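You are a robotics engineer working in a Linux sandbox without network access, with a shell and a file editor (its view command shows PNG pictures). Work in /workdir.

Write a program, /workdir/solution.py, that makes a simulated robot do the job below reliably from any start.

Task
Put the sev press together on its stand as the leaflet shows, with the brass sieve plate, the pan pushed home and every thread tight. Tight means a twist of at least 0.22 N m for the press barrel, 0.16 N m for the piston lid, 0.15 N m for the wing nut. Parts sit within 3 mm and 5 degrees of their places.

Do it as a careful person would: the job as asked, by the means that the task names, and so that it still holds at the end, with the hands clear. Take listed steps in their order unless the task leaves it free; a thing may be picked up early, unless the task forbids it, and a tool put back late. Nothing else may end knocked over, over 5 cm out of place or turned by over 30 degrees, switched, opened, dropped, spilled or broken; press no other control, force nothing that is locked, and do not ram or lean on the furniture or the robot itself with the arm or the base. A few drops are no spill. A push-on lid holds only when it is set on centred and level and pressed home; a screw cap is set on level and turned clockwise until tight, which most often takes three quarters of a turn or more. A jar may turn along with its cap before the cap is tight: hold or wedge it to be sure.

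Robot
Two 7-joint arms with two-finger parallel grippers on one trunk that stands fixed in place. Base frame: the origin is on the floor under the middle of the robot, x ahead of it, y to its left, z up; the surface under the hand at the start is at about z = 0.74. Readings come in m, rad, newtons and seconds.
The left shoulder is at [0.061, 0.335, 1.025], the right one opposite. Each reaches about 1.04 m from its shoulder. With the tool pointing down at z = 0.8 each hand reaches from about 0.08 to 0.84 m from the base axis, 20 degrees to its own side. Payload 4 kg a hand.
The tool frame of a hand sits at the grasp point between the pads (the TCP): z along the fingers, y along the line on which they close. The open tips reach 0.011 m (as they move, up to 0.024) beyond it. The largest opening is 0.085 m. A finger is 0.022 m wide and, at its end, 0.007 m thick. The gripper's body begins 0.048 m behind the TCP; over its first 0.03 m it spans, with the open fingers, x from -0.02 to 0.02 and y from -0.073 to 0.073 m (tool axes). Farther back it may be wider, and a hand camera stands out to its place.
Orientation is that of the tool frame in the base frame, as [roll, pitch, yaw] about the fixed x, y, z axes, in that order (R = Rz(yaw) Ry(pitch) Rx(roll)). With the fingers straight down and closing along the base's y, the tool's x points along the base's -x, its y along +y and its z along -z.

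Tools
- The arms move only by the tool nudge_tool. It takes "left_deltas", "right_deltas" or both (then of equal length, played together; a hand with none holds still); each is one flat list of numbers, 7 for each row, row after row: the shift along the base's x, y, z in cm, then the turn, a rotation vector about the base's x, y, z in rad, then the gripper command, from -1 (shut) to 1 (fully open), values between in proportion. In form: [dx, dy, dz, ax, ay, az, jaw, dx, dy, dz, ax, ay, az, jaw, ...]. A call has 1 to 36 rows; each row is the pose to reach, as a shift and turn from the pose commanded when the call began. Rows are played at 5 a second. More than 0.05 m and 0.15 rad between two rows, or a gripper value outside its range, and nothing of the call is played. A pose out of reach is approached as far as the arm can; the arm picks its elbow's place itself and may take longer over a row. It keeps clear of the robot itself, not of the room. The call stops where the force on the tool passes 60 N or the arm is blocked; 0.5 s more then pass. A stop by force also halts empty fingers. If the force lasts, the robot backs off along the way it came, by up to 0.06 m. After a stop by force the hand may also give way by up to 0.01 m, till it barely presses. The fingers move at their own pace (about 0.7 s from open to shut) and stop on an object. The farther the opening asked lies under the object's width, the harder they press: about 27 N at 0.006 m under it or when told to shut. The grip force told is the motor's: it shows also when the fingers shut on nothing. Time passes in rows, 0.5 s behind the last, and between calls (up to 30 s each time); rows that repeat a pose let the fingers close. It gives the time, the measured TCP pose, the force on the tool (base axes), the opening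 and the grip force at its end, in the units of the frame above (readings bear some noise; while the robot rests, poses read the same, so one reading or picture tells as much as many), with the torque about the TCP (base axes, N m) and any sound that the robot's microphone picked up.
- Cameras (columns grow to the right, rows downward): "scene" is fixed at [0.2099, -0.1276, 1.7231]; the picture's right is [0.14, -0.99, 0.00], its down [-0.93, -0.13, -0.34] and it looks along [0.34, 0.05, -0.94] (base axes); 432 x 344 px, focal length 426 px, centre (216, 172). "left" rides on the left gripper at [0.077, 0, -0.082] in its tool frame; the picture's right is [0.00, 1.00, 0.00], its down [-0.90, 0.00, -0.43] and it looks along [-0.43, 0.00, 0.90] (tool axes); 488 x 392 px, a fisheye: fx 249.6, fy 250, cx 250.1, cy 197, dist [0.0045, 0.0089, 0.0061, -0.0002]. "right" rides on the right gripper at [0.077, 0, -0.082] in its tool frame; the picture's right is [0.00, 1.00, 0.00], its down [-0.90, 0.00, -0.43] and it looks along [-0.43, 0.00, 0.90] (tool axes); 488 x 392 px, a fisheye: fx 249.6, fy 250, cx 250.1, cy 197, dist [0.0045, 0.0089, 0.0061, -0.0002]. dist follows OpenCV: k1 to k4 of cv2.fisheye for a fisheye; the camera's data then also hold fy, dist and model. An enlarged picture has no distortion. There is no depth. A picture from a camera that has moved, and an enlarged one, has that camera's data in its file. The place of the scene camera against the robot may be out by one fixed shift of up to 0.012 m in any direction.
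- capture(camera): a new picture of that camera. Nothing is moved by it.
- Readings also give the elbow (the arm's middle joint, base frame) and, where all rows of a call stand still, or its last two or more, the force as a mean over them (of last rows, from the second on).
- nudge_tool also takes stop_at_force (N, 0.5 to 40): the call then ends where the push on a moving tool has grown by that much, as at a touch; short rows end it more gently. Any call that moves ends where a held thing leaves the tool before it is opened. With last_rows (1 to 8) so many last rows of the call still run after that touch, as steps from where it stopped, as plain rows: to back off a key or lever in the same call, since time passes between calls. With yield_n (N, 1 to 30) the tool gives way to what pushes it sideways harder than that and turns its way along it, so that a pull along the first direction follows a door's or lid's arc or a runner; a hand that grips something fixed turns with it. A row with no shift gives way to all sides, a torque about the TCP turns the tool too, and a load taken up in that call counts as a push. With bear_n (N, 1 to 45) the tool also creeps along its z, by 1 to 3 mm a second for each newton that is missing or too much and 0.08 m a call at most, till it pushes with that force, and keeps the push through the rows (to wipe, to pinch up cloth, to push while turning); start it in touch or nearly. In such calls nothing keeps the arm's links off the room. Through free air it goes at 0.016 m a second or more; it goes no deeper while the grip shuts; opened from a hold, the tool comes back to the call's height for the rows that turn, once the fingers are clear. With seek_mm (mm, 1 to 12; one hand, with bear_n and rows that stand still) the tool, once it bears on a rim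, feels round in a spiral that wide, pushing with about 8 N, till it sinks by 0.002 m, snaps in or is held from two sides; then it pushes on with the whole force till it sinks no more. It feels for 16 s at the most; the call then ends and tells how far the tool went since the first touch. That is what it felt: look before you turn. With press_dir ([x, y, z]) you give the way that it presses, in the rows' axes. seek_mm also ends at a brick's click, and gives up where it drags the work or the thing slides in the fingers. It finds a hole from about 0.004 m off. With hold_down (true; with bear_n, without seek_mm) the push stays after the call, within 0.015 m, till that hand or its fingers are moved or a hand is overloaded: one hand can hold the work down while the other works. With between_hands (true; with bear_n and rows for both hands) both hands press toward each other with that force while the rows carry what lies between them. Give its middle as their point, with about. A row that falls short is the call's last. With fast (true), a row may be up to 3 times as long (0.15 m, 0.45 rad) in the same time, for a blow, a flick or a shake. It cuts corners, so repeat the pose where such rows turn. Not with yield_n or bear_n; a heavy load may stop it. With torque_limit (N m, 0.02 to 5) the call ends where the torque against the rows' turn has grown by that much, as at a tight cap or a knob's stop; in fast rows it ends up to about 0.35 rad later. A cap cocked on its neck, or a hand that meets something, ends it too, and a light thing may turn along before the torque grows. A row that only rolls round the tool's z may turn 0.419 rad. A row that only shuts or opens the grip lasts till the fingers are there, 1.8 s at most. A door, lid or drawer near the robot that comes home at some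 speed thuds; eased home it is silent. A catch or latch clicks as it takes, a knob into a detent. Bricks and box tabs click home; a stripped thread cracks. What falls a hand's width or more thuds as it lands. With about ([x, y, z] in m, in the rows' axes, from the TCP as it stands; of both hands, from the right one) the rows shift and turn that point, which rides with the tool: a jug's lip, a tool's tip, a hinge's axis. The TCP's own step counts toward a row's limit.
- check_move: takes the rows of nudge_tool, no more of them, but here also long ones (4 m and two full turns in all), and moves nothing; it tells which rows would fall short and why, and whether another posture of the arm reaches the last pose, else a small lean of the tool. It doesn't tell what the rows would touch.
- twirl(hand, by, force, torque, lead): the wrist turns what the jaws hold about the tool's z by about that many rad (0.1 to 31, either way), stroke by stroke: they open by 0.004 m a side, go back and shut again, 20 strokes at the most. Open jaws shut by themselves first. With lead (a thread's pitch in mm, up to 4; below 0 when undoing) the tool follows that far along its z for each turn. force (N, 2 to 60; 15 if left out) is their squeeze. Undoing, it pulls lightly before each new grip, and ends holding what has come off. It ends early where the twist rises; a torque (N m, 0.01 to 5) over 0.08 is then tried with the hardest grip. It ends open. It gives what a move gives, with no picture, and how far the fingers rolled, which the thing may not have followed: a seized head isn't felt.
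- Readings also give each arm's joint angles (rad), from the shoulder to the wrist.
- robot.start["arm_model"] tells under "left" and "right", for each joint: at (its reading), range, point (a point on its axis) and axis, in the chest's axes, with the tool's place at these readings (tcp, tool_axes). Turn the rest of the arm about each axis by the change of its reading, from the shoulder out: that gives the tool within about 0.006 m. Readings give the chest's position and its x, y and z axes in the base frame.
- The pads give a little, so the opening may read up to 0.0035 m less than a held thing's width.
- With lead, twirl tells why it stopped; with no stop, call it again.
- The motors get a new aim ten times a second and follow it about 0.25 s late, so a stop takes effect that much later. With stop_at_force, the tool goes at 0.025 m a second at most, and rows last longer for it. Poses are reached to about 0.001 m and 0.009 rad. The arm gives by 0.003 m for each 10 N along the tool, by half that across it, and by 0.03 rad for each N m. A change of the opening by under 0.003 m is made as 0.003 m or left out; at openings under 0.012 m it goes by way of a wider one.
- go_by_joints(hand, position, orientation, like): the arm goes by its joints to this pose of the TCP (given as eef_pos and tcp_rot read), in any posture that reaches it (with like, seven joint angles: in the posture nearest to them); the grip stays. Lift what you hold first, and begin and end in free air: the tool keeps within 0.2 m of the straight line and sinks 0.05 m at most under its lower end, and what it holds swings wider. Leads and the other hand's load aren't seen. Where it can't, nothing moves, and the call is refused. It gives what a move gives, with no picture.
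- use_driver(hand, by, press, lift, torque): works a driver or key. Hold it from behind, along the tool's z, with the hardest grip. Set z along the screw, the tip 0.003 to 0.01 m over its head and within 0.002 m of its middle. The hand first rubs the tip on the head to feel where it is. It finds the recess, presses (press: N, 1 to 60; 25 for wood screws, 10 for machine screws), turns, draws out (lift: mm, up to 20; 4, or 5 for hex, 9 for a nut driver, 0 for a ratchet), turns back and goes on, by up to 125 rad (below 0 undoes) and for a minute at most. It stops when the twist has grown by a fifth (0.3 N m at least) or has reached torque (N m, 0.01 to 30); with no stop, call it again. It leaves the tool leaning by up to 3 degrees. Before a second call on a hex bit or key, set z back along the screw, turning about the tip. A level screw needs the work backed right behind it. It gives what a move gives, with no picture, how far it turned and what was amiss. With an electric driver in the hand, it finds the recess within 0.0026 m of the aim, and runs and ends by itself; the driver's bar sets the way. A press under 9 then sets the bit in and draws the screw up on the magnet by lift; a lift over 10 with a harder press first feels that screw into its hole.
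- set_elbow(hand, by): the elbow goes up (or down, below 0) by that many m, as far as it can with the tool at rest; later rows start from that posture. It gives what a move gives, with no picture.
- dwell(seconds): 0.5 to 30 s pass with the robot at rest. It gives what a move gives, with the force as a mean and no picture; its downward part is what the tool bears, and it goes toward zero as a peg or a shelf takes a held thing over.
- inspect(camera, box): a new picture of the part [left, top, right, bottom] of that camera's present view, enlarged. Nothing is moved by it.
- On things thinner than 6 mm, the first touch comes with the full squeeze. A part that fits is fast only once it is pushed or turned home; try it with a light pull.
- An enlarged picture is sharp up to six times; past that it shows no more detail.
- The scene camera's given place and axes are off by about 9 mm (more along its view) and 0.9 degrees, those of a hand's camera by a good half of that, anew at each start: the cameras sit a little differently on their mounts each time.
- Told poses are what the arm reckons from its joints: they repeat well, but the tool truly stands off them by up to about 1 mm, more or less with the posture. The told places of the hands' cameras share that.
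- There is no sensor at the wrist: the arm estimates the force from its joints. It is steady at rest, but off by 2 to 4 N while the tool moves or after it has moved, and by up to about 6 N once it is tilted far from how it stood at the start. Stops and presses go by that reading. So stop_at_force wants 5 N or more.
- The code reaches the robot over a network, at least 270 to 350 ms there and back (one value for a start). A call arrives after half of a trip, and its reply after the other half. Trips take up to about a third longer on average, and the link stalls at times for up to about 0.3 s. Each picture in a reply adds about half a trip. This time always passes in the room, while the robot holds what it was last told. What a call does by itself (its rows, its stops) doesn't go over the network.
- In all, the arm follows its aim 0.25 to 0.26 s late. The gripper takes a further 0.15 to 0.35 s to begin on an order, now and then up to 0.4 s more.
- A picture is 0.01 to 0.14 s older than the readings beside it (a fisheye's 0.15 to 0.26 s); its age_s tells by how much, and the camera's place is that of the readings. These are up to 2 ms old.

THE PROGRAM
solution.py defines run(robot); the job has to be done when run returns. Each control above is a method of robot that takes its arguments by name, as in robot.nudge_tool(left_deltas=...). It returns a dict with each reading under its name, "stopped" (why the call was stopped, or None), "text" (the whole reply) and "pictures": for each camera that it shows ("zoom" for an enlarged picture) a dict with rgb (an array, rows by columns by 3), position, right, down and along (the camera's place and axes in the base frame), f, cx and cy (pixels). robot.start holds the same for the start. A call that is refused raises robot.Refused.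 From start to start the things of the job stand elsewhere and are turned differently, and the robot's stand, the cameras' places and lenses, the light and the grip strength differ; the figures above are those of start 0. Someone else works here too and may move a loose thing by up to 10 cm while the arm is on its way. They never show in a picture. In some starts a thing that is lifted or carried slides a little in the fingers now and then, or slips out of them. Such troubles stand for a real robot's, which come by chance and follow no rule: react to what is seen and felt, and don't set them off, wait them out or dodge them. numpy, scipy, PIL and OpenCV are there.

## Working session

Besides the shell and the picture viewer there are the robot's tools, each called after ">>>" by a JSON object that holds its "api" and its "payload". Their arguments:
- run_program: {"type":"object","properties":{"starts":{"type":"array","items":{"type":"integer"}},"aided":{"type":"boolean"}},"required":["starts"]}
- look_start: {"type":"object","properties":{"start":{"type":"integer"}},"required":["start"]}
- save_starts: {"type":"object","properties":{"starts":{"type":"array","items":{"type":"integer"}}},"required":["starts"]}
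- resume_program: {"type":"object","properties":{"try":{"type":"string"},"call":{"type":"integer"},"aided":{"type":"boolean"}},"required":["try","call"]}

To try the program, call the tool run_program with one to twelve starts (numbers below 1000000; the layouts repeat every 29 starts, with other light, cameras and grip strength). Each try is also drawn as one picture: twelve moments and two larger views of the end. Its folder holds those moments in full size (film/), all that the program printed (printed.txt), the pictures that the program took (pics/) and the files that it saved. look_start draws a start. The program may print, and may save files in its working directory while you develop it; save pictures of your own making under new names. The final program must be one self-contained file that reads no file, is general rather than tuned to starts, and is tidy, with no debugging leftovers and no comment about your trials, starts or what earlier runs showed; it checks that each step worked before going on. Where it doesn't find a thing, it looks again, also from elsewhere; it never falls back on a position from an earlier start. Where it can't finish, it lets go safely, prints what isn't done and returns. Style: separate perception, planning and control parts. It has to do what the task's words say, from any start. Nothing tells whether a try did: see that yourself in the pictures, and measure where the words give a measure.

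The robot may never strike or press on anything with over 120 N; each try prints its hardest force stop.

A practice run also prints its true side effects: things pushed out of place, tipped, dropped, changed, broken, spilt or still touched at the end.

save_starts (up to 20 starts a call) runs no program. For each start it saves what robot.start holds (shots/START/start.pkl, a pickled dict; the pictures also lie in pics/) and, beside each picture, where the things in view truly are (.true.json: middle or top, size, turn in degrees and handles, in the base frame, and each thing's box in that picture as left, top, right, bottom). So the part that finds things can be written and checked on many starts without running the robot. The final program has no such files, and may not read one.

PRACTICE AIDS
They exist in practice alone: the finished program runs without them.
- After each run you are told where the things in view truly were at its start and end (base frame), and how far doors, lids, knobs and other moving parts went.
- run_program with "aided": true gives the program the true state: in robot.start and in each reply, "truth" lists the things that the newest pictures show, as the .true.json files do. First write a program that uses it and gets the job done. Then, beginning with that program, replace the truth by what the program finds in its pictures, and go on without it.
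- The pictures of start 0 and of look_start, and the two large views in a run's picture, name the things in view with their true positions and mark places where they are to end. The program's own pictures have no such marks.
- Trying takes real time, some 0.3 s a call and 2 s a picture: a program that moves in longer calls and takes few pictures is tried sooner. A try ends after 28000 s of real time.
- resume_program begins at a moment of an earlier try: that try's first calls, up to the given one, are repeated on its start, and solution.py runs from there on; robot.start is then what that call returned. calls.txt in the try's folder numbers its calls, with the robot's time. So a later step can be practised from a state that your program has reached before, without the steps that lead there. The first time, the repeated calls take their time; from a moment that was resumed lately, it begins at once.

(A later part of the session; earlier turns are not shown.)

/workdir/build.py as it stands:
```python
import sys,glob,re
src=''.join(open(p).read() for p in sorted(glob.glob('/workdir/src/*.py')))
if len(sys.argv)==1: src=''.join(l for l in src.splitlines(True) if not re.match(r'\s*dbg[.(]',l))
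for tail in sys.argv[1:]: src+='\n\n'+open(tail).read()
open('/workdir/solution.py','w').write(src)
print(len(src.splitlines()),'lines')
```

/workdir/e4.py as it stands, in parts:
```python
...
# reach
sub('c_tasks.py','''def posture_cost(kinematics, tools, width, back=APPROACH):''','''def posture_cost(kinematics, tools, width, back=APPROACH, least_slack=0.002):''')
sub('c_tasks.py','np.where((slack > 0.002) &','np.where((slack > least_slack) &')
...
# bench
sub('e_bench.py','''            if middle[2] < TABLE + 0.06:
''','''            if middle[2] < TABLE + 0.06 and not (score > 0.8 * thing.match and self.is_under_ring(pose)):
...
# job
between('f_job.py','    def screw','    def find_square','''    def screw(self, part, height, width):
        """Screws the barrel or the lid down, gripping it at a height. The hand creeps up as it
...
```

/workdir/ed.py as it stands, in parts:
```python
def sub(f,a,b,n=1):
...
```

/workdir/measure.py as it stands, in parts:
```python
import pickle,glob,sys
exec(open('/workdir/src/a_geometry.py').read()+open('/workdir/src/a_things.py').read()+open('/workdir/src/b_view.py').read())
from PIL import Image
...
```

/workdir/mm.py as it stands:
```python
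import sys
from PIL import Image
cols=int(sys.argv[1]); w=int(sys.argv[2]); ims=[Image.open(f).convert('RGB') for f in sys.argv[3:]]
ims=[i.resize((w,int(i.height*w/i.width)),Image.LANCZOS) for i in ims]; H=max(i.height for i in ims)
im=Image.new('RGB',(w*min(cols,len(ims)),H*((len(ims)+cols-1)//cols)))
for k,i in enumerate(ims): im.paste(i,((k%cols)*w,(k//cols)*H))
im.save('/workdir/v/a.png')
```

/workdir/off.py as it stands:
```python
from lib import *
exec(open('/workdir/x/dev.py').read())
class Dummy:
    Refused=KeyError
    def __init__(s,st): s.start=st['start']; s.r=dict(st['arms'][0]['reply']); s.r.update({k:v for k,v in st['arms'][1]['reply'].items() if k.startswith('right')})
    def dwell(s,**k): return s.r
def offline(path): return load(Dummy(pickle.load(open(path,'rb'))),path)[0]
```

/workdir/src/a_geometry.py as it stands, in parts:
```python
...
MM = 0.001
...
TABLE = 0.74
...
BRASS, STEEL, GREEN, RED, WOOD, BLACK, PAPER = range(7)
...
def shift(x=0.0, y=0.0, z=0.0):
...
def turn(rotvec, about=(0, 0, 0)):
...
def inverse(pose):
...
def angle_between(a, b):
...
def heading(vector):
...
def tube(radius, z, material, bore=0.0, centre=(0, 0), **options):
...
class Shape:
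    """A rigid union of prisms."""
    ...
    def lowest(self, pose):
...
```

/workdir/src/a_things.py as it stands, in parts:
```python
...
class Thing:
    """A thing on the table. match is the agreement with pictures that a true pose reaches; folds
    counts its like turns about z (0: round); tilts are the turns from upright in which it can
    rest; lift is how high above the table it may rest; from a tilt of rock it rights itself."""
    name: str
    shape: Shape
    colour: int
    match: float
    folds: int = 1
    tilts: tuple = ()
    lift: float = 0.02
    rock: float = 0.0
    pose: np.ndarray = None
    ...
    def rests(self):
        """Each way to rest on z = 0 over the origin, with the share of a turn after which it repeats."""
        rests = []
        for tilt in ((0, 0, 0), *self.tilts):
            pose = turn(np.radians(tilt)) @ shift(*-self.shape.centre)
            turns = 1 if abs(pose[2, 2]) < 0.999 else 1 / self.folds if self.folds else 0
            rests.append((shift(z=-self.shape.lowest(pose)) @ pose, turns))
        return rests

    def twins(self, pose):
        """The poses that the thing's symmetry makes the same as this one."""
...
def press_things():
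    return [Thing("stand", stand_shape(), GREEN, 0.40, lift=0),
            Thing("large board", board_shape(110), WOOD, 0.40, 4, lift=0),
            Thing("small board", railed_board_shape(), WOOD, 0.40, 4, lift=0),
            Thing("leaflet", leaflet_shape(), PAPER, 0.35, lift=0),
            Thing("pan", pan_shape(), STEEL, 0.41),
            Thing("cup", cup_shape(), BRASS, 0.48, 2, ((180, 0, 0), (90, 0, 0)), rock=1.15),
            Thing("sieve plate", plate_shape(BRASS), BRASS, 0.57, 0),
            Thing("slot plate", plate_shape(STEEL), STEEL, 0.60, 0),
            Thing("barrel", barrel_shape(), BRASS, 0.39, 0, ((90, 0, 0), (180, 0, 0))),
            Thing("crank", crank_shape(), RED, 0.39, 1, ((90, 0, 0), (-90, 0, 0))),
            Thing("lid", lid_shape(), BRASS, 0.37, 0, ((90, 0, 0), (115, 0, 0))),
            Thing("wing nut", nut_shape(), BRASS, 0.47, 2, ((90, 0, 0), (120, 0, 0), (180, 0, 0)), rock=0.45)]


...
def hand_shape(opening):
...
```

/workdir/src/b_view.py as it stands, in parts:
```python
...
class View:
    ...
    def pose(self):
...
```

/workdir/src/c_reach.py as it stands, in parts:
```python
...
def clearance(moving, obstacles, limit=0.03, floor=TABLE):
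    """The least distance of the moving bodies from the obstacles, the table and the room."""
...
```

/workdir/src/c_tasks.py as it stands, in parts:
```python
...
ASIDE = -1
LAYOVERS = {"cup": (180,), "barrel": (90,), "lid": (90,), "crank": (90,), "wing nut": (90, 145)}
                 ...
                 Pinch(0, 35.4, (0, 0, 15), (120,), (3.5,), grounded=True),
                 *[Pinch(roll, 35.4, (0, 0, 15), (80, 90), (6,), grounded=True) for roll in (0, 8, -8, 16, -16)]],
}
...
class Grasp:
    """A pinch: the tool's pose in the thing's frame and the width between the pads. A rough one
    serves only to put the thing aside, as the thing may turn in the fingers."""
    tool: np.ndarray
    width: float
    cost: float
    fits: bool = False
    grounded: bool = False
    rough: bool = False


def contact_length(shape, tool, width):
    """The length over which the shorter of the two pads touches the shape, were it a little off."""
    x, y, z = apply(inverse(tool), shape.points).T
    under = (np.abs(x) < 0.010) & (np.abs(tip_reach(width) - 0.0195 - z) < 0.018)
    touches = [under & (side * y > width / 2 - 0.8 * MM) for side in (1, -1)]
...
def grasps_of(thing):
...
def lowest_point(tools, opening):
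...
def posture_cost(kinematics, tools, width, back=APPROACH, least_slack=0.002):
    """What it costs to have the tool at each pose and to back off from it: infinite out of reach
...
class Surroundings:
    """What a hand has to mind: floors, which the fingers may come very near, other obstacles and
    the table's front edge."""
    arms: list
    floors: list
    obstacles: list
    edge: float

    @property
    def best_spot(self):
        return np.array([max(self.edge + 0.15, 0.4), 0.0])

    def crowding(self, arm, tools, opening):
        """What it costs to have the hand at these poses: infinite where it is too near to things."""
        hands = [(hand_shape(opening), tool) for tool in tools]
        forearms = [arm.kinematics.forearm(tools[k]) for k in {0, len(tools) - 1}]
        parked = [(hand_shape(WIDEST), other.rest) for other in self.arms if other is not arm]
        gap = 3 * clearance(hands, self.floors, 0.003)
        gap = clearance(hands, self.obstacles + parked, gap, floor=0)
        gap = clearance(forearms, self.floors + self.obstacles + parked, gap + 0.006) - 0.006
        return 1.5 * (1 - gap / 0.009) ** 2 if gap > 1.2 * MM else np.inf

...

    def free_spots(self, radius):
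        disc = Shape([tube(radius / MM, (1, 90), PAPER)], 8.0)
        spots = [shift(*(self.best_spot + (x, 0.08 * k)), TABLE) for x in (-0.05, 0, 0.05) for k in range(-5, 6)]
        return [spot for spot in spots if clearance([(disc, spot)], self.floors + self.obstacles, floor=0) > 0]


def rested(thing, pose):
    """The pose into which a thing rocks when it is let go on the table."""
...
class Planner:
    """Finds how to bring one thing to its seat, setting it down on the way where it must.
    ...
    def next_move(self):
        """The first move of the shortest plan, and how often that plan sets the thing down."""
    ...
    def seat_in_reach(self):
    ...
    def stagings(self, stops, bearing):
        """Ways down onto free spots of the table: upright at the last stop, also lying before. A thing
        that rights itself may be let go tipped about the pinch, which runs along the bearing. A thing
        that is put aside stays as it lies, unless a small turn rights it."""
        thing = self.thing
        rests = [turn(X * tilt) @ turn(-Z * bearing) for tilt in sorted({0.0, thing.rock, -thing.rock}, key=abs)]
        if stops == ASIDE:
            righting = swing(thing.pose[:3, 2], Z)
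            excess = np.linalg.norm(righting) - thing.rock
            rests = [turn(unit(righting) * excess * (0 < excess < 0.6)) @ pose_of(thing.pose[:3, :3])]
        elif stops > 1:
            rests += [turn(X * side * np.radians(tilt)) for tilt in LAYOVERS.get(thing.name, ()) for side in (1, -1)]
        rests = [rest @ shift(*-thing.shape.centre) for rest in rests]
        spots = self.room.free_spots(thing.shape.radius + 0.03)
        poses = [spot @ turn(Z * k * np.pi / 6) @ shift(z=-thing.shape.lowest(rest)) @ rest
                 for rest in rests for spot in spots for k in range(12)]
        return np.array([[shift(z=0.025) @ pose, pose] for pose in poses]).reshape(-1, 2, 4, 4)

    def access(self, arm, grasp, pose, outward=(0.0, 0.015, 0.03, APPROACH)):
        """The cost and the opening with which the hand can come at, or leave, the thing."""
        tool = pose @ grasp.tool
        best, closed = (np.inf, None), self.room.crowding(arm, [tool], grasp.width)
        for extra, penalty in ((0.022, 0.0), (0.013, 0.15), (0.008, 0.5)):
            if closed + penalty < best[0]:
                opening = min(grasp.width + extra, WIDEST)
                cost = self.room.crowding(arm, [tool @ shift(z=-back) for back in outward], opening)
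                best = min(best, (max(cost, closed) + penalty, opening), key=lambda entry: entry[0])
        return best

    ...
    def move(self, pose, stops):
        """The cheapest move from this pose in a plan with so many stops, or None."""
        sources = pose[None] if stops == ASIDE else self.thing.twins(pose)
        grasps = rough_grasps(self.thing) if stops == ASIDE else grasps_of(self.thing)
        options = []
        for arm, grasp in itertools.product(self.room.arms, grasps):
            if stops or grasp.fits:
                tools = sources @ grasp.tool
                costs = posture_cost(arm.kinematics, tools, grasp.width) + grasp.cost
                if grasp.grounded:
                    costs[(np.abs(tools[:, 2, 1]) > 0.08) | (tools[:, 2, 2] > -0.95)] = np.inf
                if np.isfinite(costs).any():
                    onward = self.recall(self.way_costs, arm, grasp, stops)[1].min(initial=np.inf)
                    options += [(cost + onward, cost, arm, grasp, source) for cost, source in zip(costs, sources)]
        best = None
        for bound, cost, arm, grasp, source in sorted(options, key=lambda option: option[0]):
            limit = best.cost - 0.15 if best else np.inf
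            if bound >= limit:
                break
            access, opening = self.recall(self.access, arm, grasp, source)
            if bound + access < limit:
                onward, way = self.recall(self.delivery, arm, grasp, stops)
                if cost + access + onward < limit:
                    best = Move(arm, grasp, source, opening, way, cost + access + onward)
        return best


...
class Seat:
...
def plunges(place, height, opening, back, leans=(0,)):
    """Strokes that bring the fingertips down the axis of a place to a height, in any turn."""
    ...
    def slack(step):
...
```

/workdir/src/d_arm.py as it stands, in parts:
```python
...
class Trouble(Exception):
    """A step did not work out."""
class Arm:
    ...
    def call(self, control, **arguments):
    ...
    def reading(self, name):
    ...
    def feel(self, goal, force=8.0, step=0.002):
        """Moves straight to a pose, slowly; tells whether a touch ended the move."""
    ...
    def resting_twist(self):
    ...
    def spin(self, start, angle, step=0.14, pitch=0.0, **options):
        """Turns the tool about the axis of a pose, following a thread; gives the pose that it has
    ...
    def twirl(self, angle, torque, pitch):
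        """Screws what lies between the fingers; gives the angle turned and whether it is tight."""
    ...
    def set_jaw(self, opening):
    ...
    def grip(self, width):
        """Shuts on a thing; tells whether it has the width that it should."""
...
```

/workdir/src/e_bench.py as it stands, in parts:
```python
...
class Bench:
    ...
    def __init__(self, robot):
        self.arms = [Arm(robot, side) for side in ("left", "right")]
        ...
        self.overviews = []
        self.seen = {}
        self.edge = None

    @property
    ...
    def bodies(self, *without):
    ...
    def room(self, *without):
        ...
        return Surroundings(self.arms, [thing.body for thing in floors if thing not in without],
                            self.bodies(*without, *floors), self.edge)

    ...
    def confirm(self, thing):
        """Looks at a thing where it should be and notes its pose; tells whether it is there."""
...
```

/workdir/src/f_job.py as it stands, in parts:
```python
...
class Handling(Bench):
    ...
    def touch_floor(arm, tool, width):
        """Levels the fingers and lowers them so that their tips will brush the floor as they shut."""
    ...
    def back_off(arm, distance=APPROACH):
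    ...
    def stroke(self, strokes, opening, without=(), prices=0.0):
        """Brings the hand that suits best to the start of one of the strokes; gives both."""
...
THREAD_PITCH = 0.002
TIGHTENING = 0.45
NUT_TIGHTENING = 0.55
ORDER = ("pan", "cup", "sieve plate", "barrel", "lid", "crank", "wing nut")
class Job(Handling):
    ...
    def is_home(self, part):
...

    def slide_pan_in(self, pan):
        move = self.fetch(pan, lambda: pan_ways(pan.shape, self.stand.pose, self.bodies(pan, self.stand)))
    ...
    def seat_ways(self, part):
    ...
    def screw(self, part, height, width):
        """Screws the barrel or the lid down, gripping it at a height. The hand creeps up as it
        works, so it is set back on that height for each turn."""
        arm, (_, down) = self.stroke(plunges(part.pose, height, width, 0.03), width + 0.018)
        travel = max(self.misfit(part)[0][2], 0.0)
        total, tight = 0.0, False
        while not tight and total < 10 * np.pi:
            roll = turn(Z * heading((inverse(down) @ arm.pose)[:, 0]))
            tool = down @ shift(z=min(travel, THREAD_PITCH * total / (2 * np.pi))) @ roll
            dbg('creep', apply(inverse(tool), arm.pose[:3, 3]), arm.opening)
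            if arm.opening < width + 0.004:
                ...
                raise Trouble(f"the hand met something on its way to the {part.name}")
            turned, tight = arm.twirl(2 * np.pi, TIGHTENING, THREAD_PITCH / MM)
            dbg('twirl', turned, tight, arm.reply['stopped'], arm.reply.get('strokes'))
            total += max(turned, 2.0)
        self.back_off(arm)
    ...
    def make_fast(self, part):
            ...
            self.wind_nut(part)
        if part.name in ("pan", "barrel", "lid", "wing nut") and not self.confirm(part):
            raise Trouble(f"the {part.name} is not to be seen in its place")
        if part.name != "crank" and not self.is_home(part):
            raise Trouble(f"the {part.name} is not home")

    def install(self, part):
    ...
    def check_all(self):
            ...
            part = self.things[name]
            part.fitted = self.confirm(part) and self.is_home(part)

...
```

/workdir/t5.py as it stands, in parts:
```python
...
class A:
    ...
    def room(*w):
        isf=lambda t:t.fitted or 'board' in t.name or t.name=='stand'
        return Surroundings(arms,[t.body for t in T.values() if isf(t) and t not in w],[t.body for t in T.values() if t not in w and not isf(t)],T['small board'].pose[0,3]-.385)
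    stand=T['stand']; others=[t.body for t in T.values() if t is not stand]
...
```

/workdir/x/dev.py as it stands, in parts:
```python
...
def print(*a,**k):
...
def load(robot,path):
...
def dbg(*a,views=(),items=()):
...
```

```bash
cd /workdir && grep -n "def laid_flat" -A14 src/b_view.py; grep -n "def settled" -A16 src/*.py | cut -d- -f3-; cat > t21.py <<'E'
from off import *
job=offline('runs/047_start56/403.pkl'); th=job.things['wing nut']; room=job.room(th)
for xy,yaw,tilt,roll in(((.401,0),151,88,17),((.401,0),151,88,-17),((.349,.082),150,90,17),((.349,.082),150,90,-17),((.351,.081),116,90,17),((.351,.081),116,90,-17),((.329,-.296),-91,120,0),((.413,.223),-175,120,0),((.403,0),144,120,0)):
    th.pose=shift(*xy,TABLE)@turn(Z*np.radians(yaw))@turn(X*np.radians(tilt))@turn(Z*np.radians(roll))@shift(*-th.shape.centre)
    th.pose=shift(z=TABLE-th.shape.lowest(th.pose))@th.pose
    t0=time.time(); pl=Planner(th,room,job.seat_ways(th)); line=f'{xy} {yaw} {tilt} {roll}:'
    lean=lambda p,m:np.degrees(angle_between((p@m.grasp.tool)[:3,2],-Z))
    m,stops=pl.next_move()
    if not m: line+=' NONE'
    while m and stops>0:
        line+=f' [{stops}{m.arm.side[0]} c{m.cost:.1f} {lean(m.source,m):.0f}>{lean(m.way[0],m):.0f} t{np.degrees(angle_between(m.way[-1][:3,2],Z)):.0f} at {m.way[-1][:2,3].round(2)}]'
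        stops-=1; m=pl.move(rested(th,m.way[-1]),stops)
    print(line,f'({time.time()-t0:.0f}s)',flush=True)
E
python t21.py | head -60
```

```text
362:def laid_flat(thing, pose):
363-    """The pose turned about the thing's middle into the nearest way in which it rests flat."""
364-    if thing.folds:
365-        ups = [twin[2, :3] for rest, _ in thing.rests for twin in thing.twins(rest)]
366-    else:
367-        ups = [turn(Z * (heading(pose[2]) - heading(rest[2])))[:3, :3] @ rest[2, :3] for rest, _ in thing.rests]
368-    tilt = min((swing(pose[:3, :3] @ up, Z) for up in ups), key=np.linalg.norm)
369-    return turn(tilt, apply(pose, thing.shape.centre)) @ pose
370-
371-
372-def polish(thing, views, pose, others=(), reaches=(2.5, 1.5, 1.2)):
373-    """Refines a pose, taking it as flat unless a tilt fits clearly better; gives (agreement, pose)."""
374-    width = 0.7 * MM + thing.shape.radius / 150
375-    free = refine(thing.shape, pose, views, reaches, others, LOOSE if thing.lift else RESTING)
376-    fits = [(agreement(thing.shape, free, views, others, width), free)]
src/b_view.py:449:def settled(shape, pose, supports):
    """The pose moved up or down onto the table or a support, if it is within 3 mm of resting."""
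    points = apply(pose, shape.probes)
    ground = np.full(len(points), TABLE)
    for support, place in supports:
        local = apply(inverse(place), points)
        for prism in support.prisms:
            over = prism.distance(local * [1, 1, 0] + (prism.z[1] - 2 * MM) * Z) < -1.5 * MM
            ground[over] = np.maximum(ground[over], place[2, 3] + prism.z[1])
    gap = (points[:, 2] - ground).min()
    return shift(z=-gap) @ pose if abs(gap) < 0.003 else pose


def overlaps(body, others):
    """Whether a body takes up much the same place as one of the others."""
    points = apply(body[1], body[0].probes)
    return any(np.mean(shape.distance(apply(inverse(pose), points), filled=True) < 0.005) > 0.5
(0.401, 0) 151 88 17: NONE (1s)
(0.401, 0) 151 88 -17: NONE (1s)
(0.349, 0.082) 150 90 17: [2l c2.5 1>64 t26 at [ 0.35 -0.4 ]] [1r c0.8 45>45 t0 at [0.4 0. ]] (1s)
(0.349, 0.082) 150 90 -17: NONE (1s)
(0.351, 0.081) 116 90 17: [2l c2.5 1>64 t26 at [ 0.35 -0.4 ]] [1r c0.8 45>45 t0 at [0.4 0. ]] (1s)
(0.351, 0.081) 116 90 -17: NONE (1s)
(0.329, -0.296) -91 120 0: NONE (0s)
(0.413, 0.223) -175 120 0: NONE (0s)
(0.403, 0) 144 120 0: NONE (1s)
```

```bash
cd /workdir && cat > t22.py <<'E'
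from off import *
job=offline('runs/047_start56/403.pkl'); th=job.things['wing nut']; room=job.room(th)
for xy,yaw,tilt,roll in(((.349,.082),150,90,-17),((.413,.223),-175,120,0),((.403,0),144,120,0),((.4,-.16),144,120,0),((.4,-.16),144,118,0),((.4,-.16),144,122,2)):
    th.pose=shift(*xy,TABLE)@turn(Z*np.radians(yaw))@turn(X*np.radians(tilt))@turn(Z*np.radians(roll))@shift(*-th.shape.centre)
    th.pose=shift(z=TABLE-th.shape.lowest(th.pose))@th.pose
    pl=Planner(th,room,job.seat_ways(th)); print(xy,yaw,tilt)
    for g in grasps_of(th):
        if g.grounded:
          for arm in room.arms:
            T=th.twins(th.pose)@g.tool; c=posture_cost(arm.kinematics,T,g.width)
            ok=~((np.abs(T[:,2,1])>.08)|(T[:,2,2]>-.95))
            for k in np.flatnonzero(ok)[:1]: print('  ',arm.side,T[k,2,:3].round(2),c[k].round(2),((lowest_point(T[k],g.width)-TABLE)*1e3).round(1),arm.kinematics.slack(T[k]).round(3),round(pl.access(arm,g,th.twins(th.pose)[k])[0],2))
E
python t22.py | awk '!s[$0]++' | head -70
```

```text
(0.349, 0.082) 150 90
   left [ 0.17 -0.02 -0.98] inf -0.2 -0.0 inf
   right [ 0.17 -0.02 -0.98] inf -0.2 -0.04 inf
   left [-0.17  0.02 -0.98] inf -0.2 -0.0 inf
   right [-0.17  0.02 -0.98] inf -0.2 0.06 inf
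   left [ 0.   -0.02 -1.  ] inf 1.1 -0.001 0.58
   right [ 0.   -0.02 -1.  ] inf 1.1 -0.039 0.58
   left [-0.    0.02 -1.  ] inf 1.1 -0.001 0.58
   right [-0.    0.02 -1.  ] 0.01 1.1 0.03 0.58
(0.413, 0.223) -175 120
   left [-0. -0. -1.] inf 1.4 -0.001 0.43
   right [-0. -0. -1.] 0.21 1.4 0.021 inf
   left [ 0.  0. -1.] inf 1.4 -0.001 0.43
   right [ 0.  0. -1.] 0.03 1.4 0.063 inf
   left [ 0. -0. -1.] inf 1.4 -0.001 0.43
   right [ 0. -0. -1.] 0.03 1.4 0.063 inf
(0.403, 0) 144 120
   left [-0. -0. -1.] 0.15 1.4 0.023 inf
   right [-0. -0. -1.] inf 1.4 -0.027 inf
   left [ 0.  0. -1.] 0.16 1.4 0.023 inf
   right [ 0.  0. -1.] 0.08 1.4 0.024 inf
   left [ 0. -0. -1.] 0.16 1.4 0.023 inf
   right [ 0. -0. -1.] 0.08 1.4 0.024 inf
(0.4, -0.16) 144 120
   left [-0. -0. -1.] 0.05 1.4 0.052 0.43
   right [-0. -0. -1.] 0.44 1.4 0.003 0.43
   left [ 0.  0. -1.] 0.08 1.4 0.052 0.43
   right [ 0.  0. -1.] 0.35 1.4 0.003 0.43
   left [ 0. -0. -1.] 0.08 1.4 0.052 0.43
   right [ 0. -0. -1.] 0.35 1.4 0.003 0.43
(0.4, -0.16) 144 118
   left [-0.03 -0.   -1.  ] 0.05 1.3 0.054 0.46
   right [-0.03 -0.   -1.  ] inf 1.3 -0.003 0.46
   left [ 0.03  0.   -1.  ] 0.08 1.3 0.054 0.46
   right [ 0.03  0.   -1.  ] inf 1.3 -0.003 0.46
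   left [ 0.03 -0.   -1.  ] 0.08 1.3 0.054 0.46
   right [ 0.03 -0.   -1.  ] inf 1.3 -0.003 0.46
(0.4, -0.16) 144 122
   left [ 0.04  0.03 -1.  ] 0.07 0.8 0.055 0.84
   right [ 0.04  0.03 -1.  ] 0.43 0.8 0.004 0.84
   left [-0.04 -0.03 -1.  ] 0.09 0.8 0.055 0.84
   right [-0.04 -0.03 -1.  ] 0.27 0.8 0.01 0.84
```

```bash
cd /workdir && grep -n "rests\|tilts" src/b_view.py; cat > t22.py <<'E'
from off import *
job=offline('runs/047_start34/198.pkl'); th=job.things['sieve plate']; room=job.room(th)
print(th.pose.round(4)); print([ (b.pose[:3,3].round(4),np.degrees(heading(b.pose[:,0])).round(1)) for b in job.boards+[job.stand]], job.things['slot plate'].pose[:3,3])
pl=Planner(th,room,job.seat_ways(th)); print(pl.seat_in_reach())
for g in grasps_of(th):
    if g.grounded:
        arm=room.arms[0]; P=th.twins(th.pose); T=P@g.tool; c=posture_cost(arm.kinematics,T,g.width)
        for k in range(0,12): print('  ',round(np.degrees(heading(T[k,:,1]))),c[k].round(2),((lowest_point(T[k],g.width)-TABLE)*1e3).round(1),round(pl.access(arm,g,P[k])[0],2),[round(clearance([(hand_shape(g.width),T[k])],[f])*1e3,1) for f in room.floors])
        break
E
python t22.py; ls runs/047_start34/v19*; python mm.py 2 560 runs/047_start34/v194_*.jpg
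```

```text
320:    for rest, turns in thing.rests:
363:    """The pose turned about the thing's middle into the nearest way in which it rests flat."""
365:        ups = [twin[2, :3] for rest, _ in thing.rests for twin in thing.twins(rest)]
367:        ups = [turn(Z * (heading(pose[2]) - heading(rest[2])))[:3, :3] @ rest[2, :3] for rest, _ in thing.rests]
[[ 0.9991  0.043  -0.0003  0.5909]
 [-0.043   0.9991 -0.0008  0.0763]
 [ 0.0003  0.0009  1.      0.75  ]
 [ 0.      0.      0.      1.    ]]
[(array([0.6146, 0.1799, 0.74  ]), np.float64(-1.9)), (array([ 0.6063, -0.2794,  0.74  ]), np.float64(-0.0)), (array([ 0.612 , -0.0499,  0.74  ]), np.float64(167.5))] [0.6781 0.1178 0.7591]
True
   158 0.06 10.6 inf [np.float64(10.6), 0.0, np.float64(10.6), np.float64(10.6), np.float64(10.6)]
   173 0.05 10.6 inf [np.float64(10.6), -0.0, np.float64(10.6), np.float64(10.6), np.float64(10.6)]
   -172 0.04 10.6 inf [np.float64(10.6), -0.0, np.float64(10.6), np.float64(10.6), np.float64(10.6)]
   -157 0.03 10.6 inf [np.float64(10.6), -0.0, np.float64(10.6), np.float64(10.6), np.float64(10.6)]
   -142 0.02 10.6 inf [np.float64(10.6), 0.3, np.float64(10.6), np.float64(10.6), np.float64(10.6)]
   -127 0.01 10.6 inf [9.0, 0.3, np.float64(10.6), np.float64(10.6), np.float64(10.6)]
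   -112 0.0 10.6 inf [7.9, 0.3, np.float64(10.6), np.float64(10.6), np.float64(10.6)]
   -97 0.01 10.6 inf [5.3, 0.2, np.float64(10.6), np.float64(10.6), np.float64(10.6)]
   -82 0.02 10.6 inf [5.9, 0.2, np.float64(10.6), np.float64(10.6), np.float64(10.6)]
   -67 0.03 10.6 inf [3.1, 0.2, np.float64(10.6), np.float64(10.6), np.float64(10.6)]
   -52 0.04 10.6 inf [8.9, 0.1, np.float64(10.6), np.float64(10.6), np.float64(10.6)]
   -37 0.06 10.6 inf [np.float64(10.6), 0.1, np.float64(10.6), np.float64(10.6), np.float64(10.6)]
runs/047_start34/v194_examine0.jpg
runs/047_start34/v194_examine1.jpg
runs/047_start34/v198_examine0.jpg
runs/047_start34/v198_examine1.jpg
```

View /workdir/v/a.png

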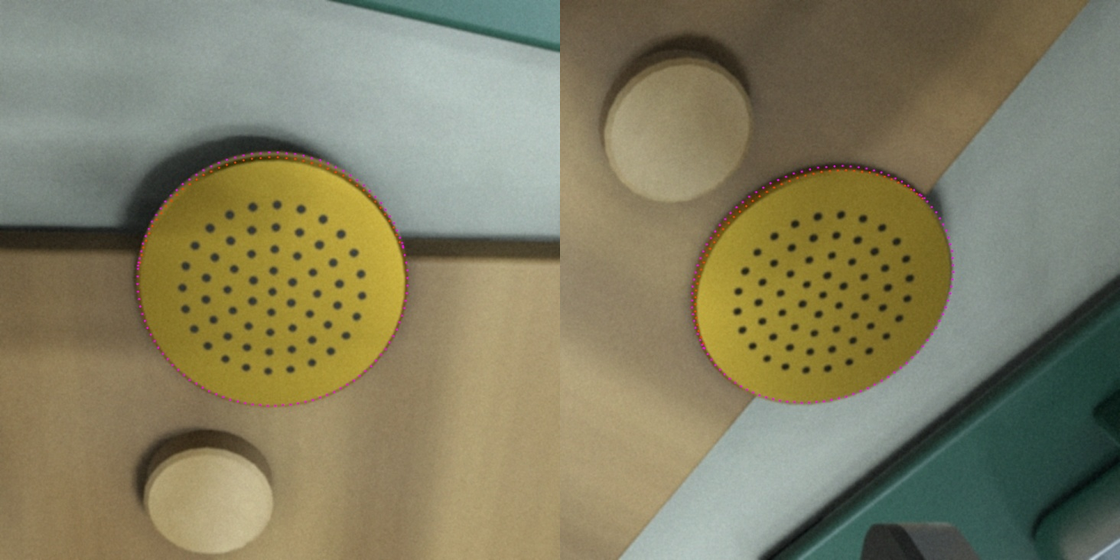

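```bash
cd /workdir && sed -n '/^54[0-9] /,/^560 /p' runs/047_start32/log.txt | cut -c1-150 | head -14; cat > x/u1.py <<'E'
def run(robot):
    job,_=load(robot,'/workdir/runs/047_start57/265.pkl')
    part=job.things['barrel']
    arm,(_,down)=job.stroke(plunges(part.pose,0.04,0.05,0.03),0.068)
    def tw(by,force,torque=0.45):
        roll = turn(Z * heading((inverse(down) @ arm.pose)[:, 0])); arm.feel(down@roll)
        t0=arm.reply['clock']
        arm.reply=arm.call('twirl',hand=arm.side,by=by,force=force,torque=torque,lead=np.sign(by)*2); arm.jaw=arm.opening
        print(by,force,arm.reply['stopped'],arm.reply.get('strokes'),arm.reply['fingers rolled'],round(arm.reply['clock']-t0))
    tw(3,20); print(arm.reply['text'][-600:])
    tw(3,40); tw(3,60)
    idle=arm.resting_twist(); arm.set_jaw(0.068)
    roll = turn(Z * heading((inverse(down) @ arm.pose)[:, 0])); tool=down@roll; arm.feel(tool)
    print('roll',arm.kinematics.roll(tool))
    if arm.kinematics.roll(tool)>0: tool=arm.spin(tool,-1.5)[0]
    arm.set_jaw(0); out=[]
    for _ in range(12):
        tool=arm.spin(tool,0.06)[0]; out.append(round(arm.twist-idle,2))
    print(out,arm.reading('grasp_force')); arm.set_jaw(0.068)
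    tw(-1,40); arm.set_jaw(0.068); tw(3,20)
    tw(3,20); tw(3,40)
E
python build.py x/dev.py x/u1.py
```

```text
541 examine crank 0.51 at[619 136 941] tilt0 yaw173 err[1 1 0] T0,173 d[ 0.8 -0.1  2.4] 5.0deg
541 misfit crank [-0.4 -1.3 -0.1] 39.5mm
545 examine wing nut 0.54 at[649 133 943] tilt0 yaw21 err[ 1  1 -1] T0,-159 d[-0.8 -0.6  0.1] 0.7deg
545 misfit wing nut [-0.4 -0.7  0.2] 46.0mm
551 examine stand 0.48 at[643 106 777] tilt0 yaw-103 err[1 1 0] T0,-13 d[ 0.3  0.2 -0. ] 0.1deg
556 lean 0.24 1.00
560 examine pan 0.48 at[647 123 769] tilt0 yaw-103 err[1 1 0] T0,-13 d[-1.2 -1.9  0.4] 3.9deg
2585 lines
```

>>> {"api": "resume_program", "payload": {"try": "047_start57", "call": 265, "aided": true}}

```text
start 57: the program ran to its end; ended at 1036 s after 37 calls; force stops 0; side effects: none; picture: runs/048_start57/film.png
truly, at the start (base frame, m): press stand middle [0.652, 0.09, 0.777], turned -90.0 degrees; catch pan middle [0.718, 0.366, 0.771], turned -94.0 degrees; lugged cup middle [0.567, 0.23, 0.762], turned -97.0 degrees; brass sieve plate middle [0.658, 0.255, 0.759], turned -94.0 degrees; crank middle [0.652, -0.094, 0.769], turned 4.0 degrees; press barrel middle [0.658, -0.034, 0.775], turned -157.0 degrees; piston lid middle [0.655, -0.258, 0.77], turned -139.0 degrees; wing nut middle [0.592, -0.169, 0.757], turned -91.0 degrees; barrel board middle [0.656, -0.13, 0.748], turned -90.0 degrees; cup and plate board middle [0.672, 0.314, 0.749], turned -94.0 degrees; steel slot plate middle [0.733, 0.25, 0.759], turned -94.0 degrees
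truly, at the end (base frame, m): press stand middle [0.639, 0.092, 0.777], turned -90.0 degrees; catch pan middle [0.657, 0.092, 0.769], turned -90.0 degrees; lugged cup middle [0.666, 0.092, 0.808], turned -91.0 degrees; brass sieve plate middle [0.666, 0.092, 0.805], turned -99.0 degrees; crank middle [0.652, -0.094, 0.769], turned 4.0 degrees; press barrel middle [0.666, 0.092, 0.844], turned -53.0 degrees; piston lid middle [0.655, -0.258, 0.77], turned -139.0 degrees; wing nut middle [0.592, -0.169, 0.757], turned -91.0 degrees; steel slot plate middle [0.733, 0.25, 0.759], turned -94.0 degrees; cup and plate board middle [0.672, 0.314, 0.749], turned -94.0 degrees; barrel board middle [0.656, -0.13, 0.748], turned -90.0 degrees; press leaflet middle [0.93, 0.096, 0.873], turned -92.0 degrees
3 20 None 3 3.002 20
eft_grasp_force: 0.1
left_joint angles: [0.284, 0.986, -0.236, 0.871, 0.201, 1.3, 0.948]
left_elbow: [0.3971, 0.237, 1.259]
right_eef_pos: [0.4202, -0.3799, 1.0594]
right_tcp_rot: [-3.136, 0.0, 0.003]
right_contact_force: [1.7, -0.6, -1.6]
right_mean force: [1.63, -0.67, -1.65]
right_ft_torque: [-0.09, 0.23, 0.0]
right_opening: 0.0648
right_grasp_force: 0.1
right_joint angles: [0.169, 0.136, 0.367, 1.677, -0.054, 1.339, 0.209]
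right_elbow: [0.119, -0.3262, 1.441]
chest position: [-0.0, 0.0, 1.0248]
chest axes: [[1.0, 0.0, 0.0], [0.0, 1.0, 0.0], [0.0, 0.0, 1.0]]
fingers rolled: 3.002
strokes: 3
3 40 None 4 3.002 30
3 60 None 2 3.002 23
roll 2.842606038528764
[0.13, 0.14, 0.16, 0.43, 0.32, 0.4, 0.15, 0.07, 0.16, 0.3, 0.48, 0.29] 19.4
-1 40 None 1 -0.995 8
3 20 None 3 3.002 22
3 20 None 2 3.002 20
3 40 None 3 3.002 30
```

```bash
cd /workdir && grep -h " twirl " runs/04[2-7]*/log.txt | grep -v False | cut -d' ' -f4- | sed 's/[0-9]*$//' | sort | uniq -c; for f in runs/04[2-7]*/log.txt; do echo -n "$(grep -E ' twirl |== (barrel|lid) cpu' $f | awk '/twirl/{s+=$3} /==/{printf "%.1f ", s/6.283; s=0}')| "; done; cat > x/u1.py <<'E'
def run(robot):
    job,_=load(robot,'/workdir/runs/047_start57/265.pkl')
    part=job.things['barrel']
    arm,(_,down)=job.stroke(plunges(part.pose,0.04,0.05,0.03),0.068)
    def tw(by,force,torque=0.45):
        roll = turn(Z * heading((inverse(down) @ arm.pose)[:, 0])); arm.feel(down@roll)
        t0=arm.reply['clock']
        arm.reply=arm.call('twirl',hand=arm.side,by=by,force=force,torque=torque,lead=np.sign(by)*2); arm.jaw=arm.opening
        print(by,force,torque,arm.reply['stopped'],arm.reply.get('strokes'),arm.reply['fingers rolled'],round(arm.reply['clock']-t0))
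    for t in (.25,.3,.35,.4,.3,.35,.4,.45): tw(6.28,20,t)
    for t in (.3,.35,.4): tw(6.28,60,t)
    arm.set_jaw(0); print(arm.reading('grasp_force')); arm.set_jaw(.07); job.back_off(arm)
    lid=job.things['lid']
E
python build.py x/dev.py x/u1.py
```

```text
     58 True the twist at the wrist rose to the torque asked for 
| 8.6 8.0 | 8.6 8.6 | 3.0 3.0 | 3.0 8.6 | 3.0 8.6 | 3.6 3.0 | 3.0 8.6 | 8.6 8.6 | 8.6 3.0 | 8.6 8.6 | 8.6 8.6 | 11.3 8.6 | 8.6 8.6 | | 8.6 5.7 | | 3.0 8.6 | 3.0 8.6 | 3.0 8.6 | 3.0 3.1 | 8.6 3.0 | 3.0 8.6 | 8.6 8.6 | 3.0 | 8.6 | 8.6 8.6 | 3.0 3.0 | 3.0 8.6 | 8.6 8.6 | | 8.6 8.6 | 3.0 8.6 | 13.7 3.0 | 2577 lines
```

>>> {"api": "resume_program", "payload": {"try": "047_start57", "call": 265, "aided": true}}

```text
start 57: the program ran to its end; ended at 1058 s after 29 calls; force stops 0; side effects: none; picture: runs/049_start57/film.png
truly, at the start (base frame, m): press stand middle [0.652, 0.09, 0.777], turned -90.0 degrees; catch pan middle [0.718, 0.366, 0.771], turned -94.0 degrees; lugged cup middle [0.567, 0.23, 0.762], turned -97.0 degrees; brass sieve plate middle [0.658, 0.255, 0.759], turned -94.0 degrees; crank middle [0.652, -0.094, 0.769], turned 4.0 degrees; press barrel middle [0.658, -0.034, 0.775], turned -157.0 degrees; piston lid middle [0.655, -0.258, 0.77], turned -139.0 degrees; wing nut middle [0.592, -0.169, 0.757], turned -91.0 degrees; barrel board middle [0.656, -0.13, 0.748], turned -90.0 degrees; cup and plate board middle [0.672, 0.314, 0.749], turned -94.0 degrees; steel slot plate middle [0.733, 0.25, 0.759], turned -94.0 degrees
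truly, at the end (base frame, m): press stand middle [0.639, 0.092, 0.777], turned -90.0 degrees; catch pan middle [0.657, 0.092, 0.769], turned -90.0 degrees; lugged cup middle [0.666, 0.092, 0.808], turned -89.0 degrees; crank middle [0.652, -0.094, 0.769], turned 4.0 degrees; press barrel middle [0.666, 0.092, 0.844], turned -51.0 degrees; piston lid middle [0.655, -0.258, 0.77], turned -139.0 degrees; wing nut middle [0.592, -0.169, 0.757], turned -91.0 degrees; steel slot plate middle [0.733, 0.25, 0.759], turned -94.0 degrees; press leaflet middle [0.93, 0.096, 0.873], turned -92.0 degrees; cup and plate board middle [0.672, 0.314, 0.749], turned -94.0 degrees; barrel board middle [0.656, -0.13, 0.748], turned -90.0 degrees
6.28 20 0.25 the twist at the wrist rose to the torque asked for 2 0.035 13
6.28 20 0.3 the twist at the wrist rose to the torque asked for 2 0.035 13
6.28 20 0.35 the twist at the wrist rose to the torque asked for 2 0.559 14
6.28 20 0.4 the twist at the wrist rose to the torque asked for 2 0.559 15
6.28 20 0.3 the twist at the wrist rose to the torque asked for 2 0.157 14
6.28 20 0.35 the twist at the wrist rose to the torque asked for 2 0.035 13
6.28 20 0.4 the twist at the wrist rose to the torque asked for 2 0.506 15
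6.28 20 0.45 None 4 6.283 48
6.28 60 0.3 the twist at the wrist rose to the torque asked for 2 0.035 14
6.28 60 0.35 the twist at the wrist rose to the torque asked for 2 0.559 16
6.28 60 0.4 the twist at the wrist rose to the torque asked for 2 0.192 15
19.6
```

```bash
cd /workdir && rm -rf bak_047 && cp -r src bak_047 && python - <<'E'
from ed import *
# screw
sub('f_job.py','''        works, so it is set back on that height for each turn."""''','''        works, so it is set back on that height for each turn. Past the thread's end the fingers
        slip at their hardest grip, and less torque is asked with each turn."""''')
sub('f_job.py','''        total, tight = 0.0, False
        while not tight and total < 10 * np.pi:
            roll = turn(Z * heading((inverse(down) @ arm.pose)[:, 0]))
            tool = down @ shift(z=min(travel, THREAD_PITCH * total / (2 * np.pi))) @ roll
''','''        turns, tight = 0.0, False
        while not tight and turns < travel / THREAD_PITCH + 5:
            roll = turn(Z * heading((inverse(down) @ arm.pose)[:, 0]))
            tool = down @ shift(z=min(travel, THREAD_PITCH * turns)) @ roll
''')
sub('f_job.py','''            turned, tight = arm.twirl(2 * np.pi, TIGHTENING, THREAD_PITCH / MM)
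''','''            torque = float(np.interp(turns - travel / THREAD_PITCH, (0.5, 3.0), TIGHTENING))
            turned, tight = arm.twirl(2 * np.pi, torque, THREAD_PITCH / MM)
''')
sub('f_job.py',"dbg('twirl', turned, tight,","dbg('twirl', turned, torque, tight,")
sub('f_job.py','total += max(turned, 2.0)','turns += max(turned / (2 * np.pi), 0.3)')
sub('f_job.py','TIGHTENING = 0.45\nNUT','TIGHTENING = (0.45, 0.28)\nNUT')
# grounded
sub('c_tasks.py','''    rough: bool = False

''','''    rough: bool = False

    def at(self, poses):
        """The tool's poses on the thing; a little high where the floor is to be found by touch."""
        return shift(z=0.8 * MM * self.grounded) @ poses @ self.tool

''')
sub('c_tasks.py','''        tool = pose @ grasp.tool
        best, closed''','''        tool = grasp.at(pose)
        best, closed''')
sub('c_tasks.py','''                tools = sources @ grasp.tool
                costs = posture_cost(arm.kinematics, tools, grasp.width) + grasp.cost
''','''                tools = grasp.at(sources)
                costs = posture_cost(arm.kinematics, tools, grasp.width) + grasp.cost + self.room.mistrust(tools)
''')
# misses
sub('c_tasks.py','''    """What a hand has to mind: floors, which the fingers may come very near, other obstacles and
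    the table's front edge."""''','''    """What a hand has to mind: floors, which the fingers may come very near, other obstacles, the
    table's front edge, and the tool poses at which a pinch has missed."""''')
sub('c_tasks.py','''    edge: float

''','''    edge: float
    misses: list

''')
sub('c_tasks.py','''    def crowding(self, arm''','''    def mistrust(self, tools):
        """What it costs that pinches like these have missed before."""
        offsets = (inverse(miss) @ tools for miss in self.misses)
        return sum(2.0 * (np.linalg.norm(offset[:, :3, 3], axis=1) < 0.006) * (np.abs(offset[:, 1, 1]) > 0.85)
                   * (offset[:, 2, 2] > 0.99) for offset in offsets)

    def crowding(self, arm''')
sub('e_bench.py','self.bodies(*without, *floors), self.edge)','self.bodies(*without, *floors), self.edge, self.misses)')
sub('e_bench.py','''        self.seen = {}
''','''        self.seen = {}
        self.misses = []
''')
sub('f_job.py','''        if grasp.grounded:
            tool = self.touch_floor(arm, tool, grasp.width)
        elif arm.feel(tool):
            raise Trouble(f"the hand met something on its way to the {thing.name}")
        if grasp.rough:
            arm.set_jaw(0)
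        if not (arm.gripping if grasp.rough else arm.grip(grasp.width)):
            raise Trouble(f"the fingers did not get hold of the {thing.name}")
''','''        self.misses.append(tool)
        if grasp.grounded:
            tool = self.touch_floor(arm, tool, grasp.width)
        elif arm.feel(tool):
            raise Trouble(f"the hand met something on its way to the {thing.name}")
        if grasp.rough:
            arm.set_jaw(0)
        if not (arm.gripping if grasp.rough else arm.grip(grasp.width)):
            raise Trouble(f"the fingers did not get hold of the {thing.name}")
        self.misses.pop()
''')
# headroom
sub('c_tasks.py','''    def free_spots(self, radius):
        disc = Shape([tube(radius / MM, (1, 90), PAPER)], 8.0)
''','''    def free_spots(self, radius, headroom):
        """Spots with so much room round them, and higher up with so much for a hand."""
        disc = Shape([tube(radius / MM, (1, 90), PAPER), tube(max(radius, headroom) / MM, (90, 260), PAPER)], 8.0)
''')
sub('c_tasks.py','self.room.free_spots(thing.shape.radius + 0.03)','self.room.free_spots(thing.shape.radius + 0.03, 0.095 * (stops == ASIDE))')
# rests
sub('c_tasks.py','''        rests = [turn(X * tilt) @ turn(-Z * bearing) for tilt in sorted({0.0, thing.rock, -thing.rock}, key=abs)]
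        if stops == ASIDE:''','''        tilts = {0.0, thing.rock, *np.radians(LAYOVERS.get(thing.name, ()) * (stops > 1))}
        rests = [turn(X * tilt) @ turn(-Z * bearing) for tilt in sorted(tilts | {-tilt for tilt in tilts}, key=abs)]
        if stops == ASIDE:''')
sub('c_tasks.py','''        elif stops > 1:
            rests += [turn(X * side * np.radians(tilt)) for tilt in LAYOVERS.get(thing.name, ()) for side in (1, -1)]
''','')
sub('c_tasks.py','(6,), grounded=True) for roll in (0, 8, -8, 16, -16)]','(6,), grounded=True) for roll in (0, 9, -9, 17, -17)]')
sub('a_things.py','tilts are the turns from upright in which it can\n    rest; lift is how high above the table it may rest; from a tilt of rock it rights itself."""','tilts are the turns from upright in which it can\n    rest (degrees, about x and then about its own z); lift is how high above the table it may rest;\n    from a tilt of rock it rights itself."""')
sub('a_things.py','''        for tilt in ((0, 0, 0), *self.tilts):
            pose = turn(np.radians(tilt)) @ shift(*-self.shape.centre)
''','''        for tilt, roll in np.radians(((0, 0), *self.tilts)):
            pose = turn(X * tilt) @ turn(Z * roll) @ shift(*-self.shape.centre)
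''')
sub('a_things.py','((180, 0, 0), (90, 0, 0)), rock','((180, 0), (90, 0)), rock')
sub('a_things.py','((90, 0, 0), (180, 0, 0))','((90, 0), (180, 0))')
sub('a_things.py','((90, 0, 0), (-90, 0, 0))','((90, 0), (-90, 0))')
sub('a_things.py','((90, 0, 0), (115, 0, 0))','((90, 0), (115, 0))')
sub('a_things.py','((90, 0, 0), (120, 0, 0), (180, 0, 0))','((90, 18), (90, -18), (120, 0), (180, 0))')
# seen home
sub('f_job.py','''    def slide_pan_in(''','''    def is_seen_home(self, part):
        return any(self.confirm(part) and self.is_home(part) for _ in range(3))

    def slide_pan_in(''')
sub('f_job.py','''        if part.name in ("pan", "barrel", "lid", "wing nut") and not self.confirm(part):
            raise Trouble(f"the {part.name} is not to be seen in its place")
        if part.name != "crank" and not self.is_home(part):
            raise Trouble(f"the {part.name} is not home")
''','''        if part.name in ("pan", "barrel", "lid", "wing nut") and not self.is_seen_home(part):
            raise Trouble(f"the {part.name} is not to be seen in its place")
        if part.name == "cup" and not self.is_home(part):
            raise Trouble("the cup is not home")
''')
sub('f_job.py','part.fitted = self.confirm(part) and self.is_home(part)','part.fitted = self.is_seen_home(part)')
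E
sed -i "s/T\['small board'\].pose\[0,3\]-.385)/T['small board'].pose[0,3]-.385,[])/" t5.py; python build.py x/dev.py; cat t3.py | head -40; sed -n 305,400p src/b_view.py
```

```text
2582 lines
from lib import *
things=press_things()
for s in map(int,sys.argv[1:]) if sys.argv[1:] else STARTS:
    d,cams,sp=calibrated(s); sv=[mk(e,cams) for e in d['views'] if e['tag']=='survey']; line=f'{s}:'; t0=time.time(); res={}
    for th in things[3:]:
        tr=d['truth'].get(NAMES[th.name])
        if th.name=='leaflet':
            a,p=find_leaflet(th.shape,sv); line+=f" leaflet a{a:.2f} {((p[:2,3]+[.0965,0]-tr['centre'][:2])*1e3).round(0) if tr else p[:2,3].round(3)} {time.time()-t0:.0f}s;"; res[th.name]=p; continue
        vs=[mk(x,cams) for x in d['views'] if x['tag']==NAMES[th.name]]
        a,p=recognise(th,vs,np.array(tr['centre'])+np.random.RandomState(s).randn(3)*.004); res[th.name]=p
        line+=f" {th.name.split()[0]} a{a:.2f} e{np.linalg.norm(apply(p,th.shape.centre)-tr['centre'])*1e3:.1f} t{np.degrees(np.arccos(p[2,2]))-tr['tilt']:.0f}"
        if th.name=='barrel': line+=f' k{knurl_balance(p,vs):.1f}'
        line+=';'
    print(line,f'{time.time()-t0:.0f}s',flush=True); pickle.dump(res,open(f'data/found{s}.pkl','wb'))
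import resource; print('rss',resource.getrusage(0).ru_maxrss/1e3)
        some = poses[first:first + batch]
        scans = [scan(view, shape, some, offsets, cell) for view in views]
        totals = sum(scores for scores, _ in scans) / (sum(seen for _, seen in scans)[:, None] + 0.15)
        places += [(float(total.max()), shift(*offsets[total.argmax()]) @ pose) for total, pose in zip(totals, some)]
    return sorted(places, key=lambda place: -place[0])


def grid(radius, cell, heights=None):
    line = np.arange(-int(radius / cell), int(radius / cell) + 1) * cell
    return np.array(list(itertools.product(line, line, line if heights is None else heights)))


def search(thing, views, middle, radius, cell, heights, count):
    """The best few distinct resting poses of a thing round a point, as (score, pose)."""
    poses = []
    for rest, turns in thing.rests:
        steps = max(1, int(turns * thing.shape.radius * 2 * np.pi / (3 * cell))) if turns else 1
        poses += [shift(*middle[:2], TABLE) @ turn(Z * 2 * np.pi * turns * k / steps) @ rest for k in range(steps)]
    found = []
    for score, pose in best_places(thing.shape, poses, views, grid(radius, cell, heights), cell):
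        if len(found) < count and all(thing.turn_between(pose, other) > 0.45 for _, other in found):
            found.append((score, pose))
    return found


def tipped(thing, views, pose, cell):
    """The best pose among those tipped a little from the given one."""
    centre = apply(pose, thing.shape.centre)
    poses = [turn(rotvec, centre) @ pose for rotvec in grid(0.35, 0.17, (-0.12, 0, 0.12))]
    return best_places(thing.shape, poses, views, grid(3.5 * cell, cell), cell)[0][1]


def sightings(thing, views, area, others=()):
    """Likely poses of a thing in overview pictures of an area (two corners), best first. Each
    square of the area is searched in the two views that show it best, past the other bodies."""
    cell = float(np.clip(thing.shape.radius / 15, 0.002, 0.005))
    line = np.arange(-1, 1, 0.004 / (0.03 + thing.shape.radius)) * (0.03 + thing.shape.radius)
    patch = np.array(list(itertools.product(line, line, [0])))
    found = []
    for x, y in itertools.product(*(np.arange(low + 0.03, high + 0.03, 0.06) for low, high in zip(*area))):
        middle = np.array([x, y, TABLE + 0.015])
        ring = middle + 0.05 * np.array([level(angle) for angle in range(6)])
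        ranked = sorted(views, key=lambda view: -view.sees(ring).sum() ** 2 * view.pixels_per_metre(middle))
        for view in ranked[:2 if thing.lift else 1]:
            pixels = view.project(middle + patch)[None]
            traces = sample(view.share(thing.colour), pixels) * sample(view.ridges(1.0).max(axis=0), pixels)
            if view.sees(ring).sum() >= 3 and view.sees(middle + patch[traces[0] > 0.25], others).sum() >= 3:
                found += [(score, pose) for score, pose in search(thing, [view], middle, 0.032, cell, [thing.lift / 2], 1)
                          if share_in_sight((thing.shape, pose), view, others) > 0.5]
    kept = []
    for score, pose in sorted(found, key=lambda entry: -entry[0]):
        centre = apply(pose, thing.shape.centre)
        if all(np.linalg.norm(centre - apply(other, thing.shape.centre)) > 0.03 for other in kept):
            kept.append(pose)
    return kept


def laid_flat(thing, pose):
    """The pose turned about the thing's middle into the nearest way in which it rests flat."""
    if thing.folds:
        ups = [twin[2, :3] for rest, _ in thing.rests for twin in thing.twins(rest)]
    else:
        ups = [turn(Z * (heading(pose[2]) - heading(rest[2])))[:3, :3] @ rest[2, :3] for rest, _ in thing.rests]
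    tilt = min((swing(pose[:3, :3] @ up, Z) for up in ups), key=np.linalg.norm)
    return turn(tilt, apply(pose, thing.shape.centre)) @ pose


def polish(thing, views, pose, others=(), reaches=(2.5, 1.5, 1.2)):
    """Refines a pose, taking it as flat unless a tilt fits clearly better; gives (agreement, pose)."""
    width = 0.7 * MM + thing.shape.radius / 150
    free = refine(thing.shape, pose, views, reaches, others, LOOSE if thing.lift else RESTING)
    fits = [(agreement(thing.shape, free, views, others, width), free)]
    for start in (pose, free) if thing.lift else ():
        flat = laid_flat(thing, start)
        if np.linalg.norm(rotvec_between(start, flat)) < 0.12:
            flat = refine(thing.shape, flat, views, reaches, others, FLAT)
            fits.append((agreement(thing.shape, flat, views, others, width) + 0.03, flat))
    return max(fits, key=lambda fit: fit[0])


def recognise(thing, views, middle, others=(), radius=0.016):
    """The pose near a point that fits close views best, as (agreement, pose)."""
    cell = float(np.clip(thing.shape.radius / 20, 0.0015, 0.005))
    heights = np.linspace(0, thing.lift, 1 + round(thing.lift / 0.005))
    reaches = (3 * cell / MM, 2 * cell / MM, 2.5, 1.5, 1.2)
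    poses = [pose for _, pose in search(thing, views, middle, radius, cell, heights, 6 if thing.lift else 2)]
    if thing.lift:
        poses += [tipped(thing, views, pose, cell) for pose in poses]
    fits = [polish(thing, views, pose, others, reaches) for pose in poses]
    return max(((score * (1 - 2 * buried((thing.shape, pose), others)), pose) for score, pose in fits),
               key=lambda fit: fit[0])


def buried(body, others):
    """The share of a body that would lie well inside the table or the others, hollows included."""
    points = apply(body[1], body[0].probes)
```

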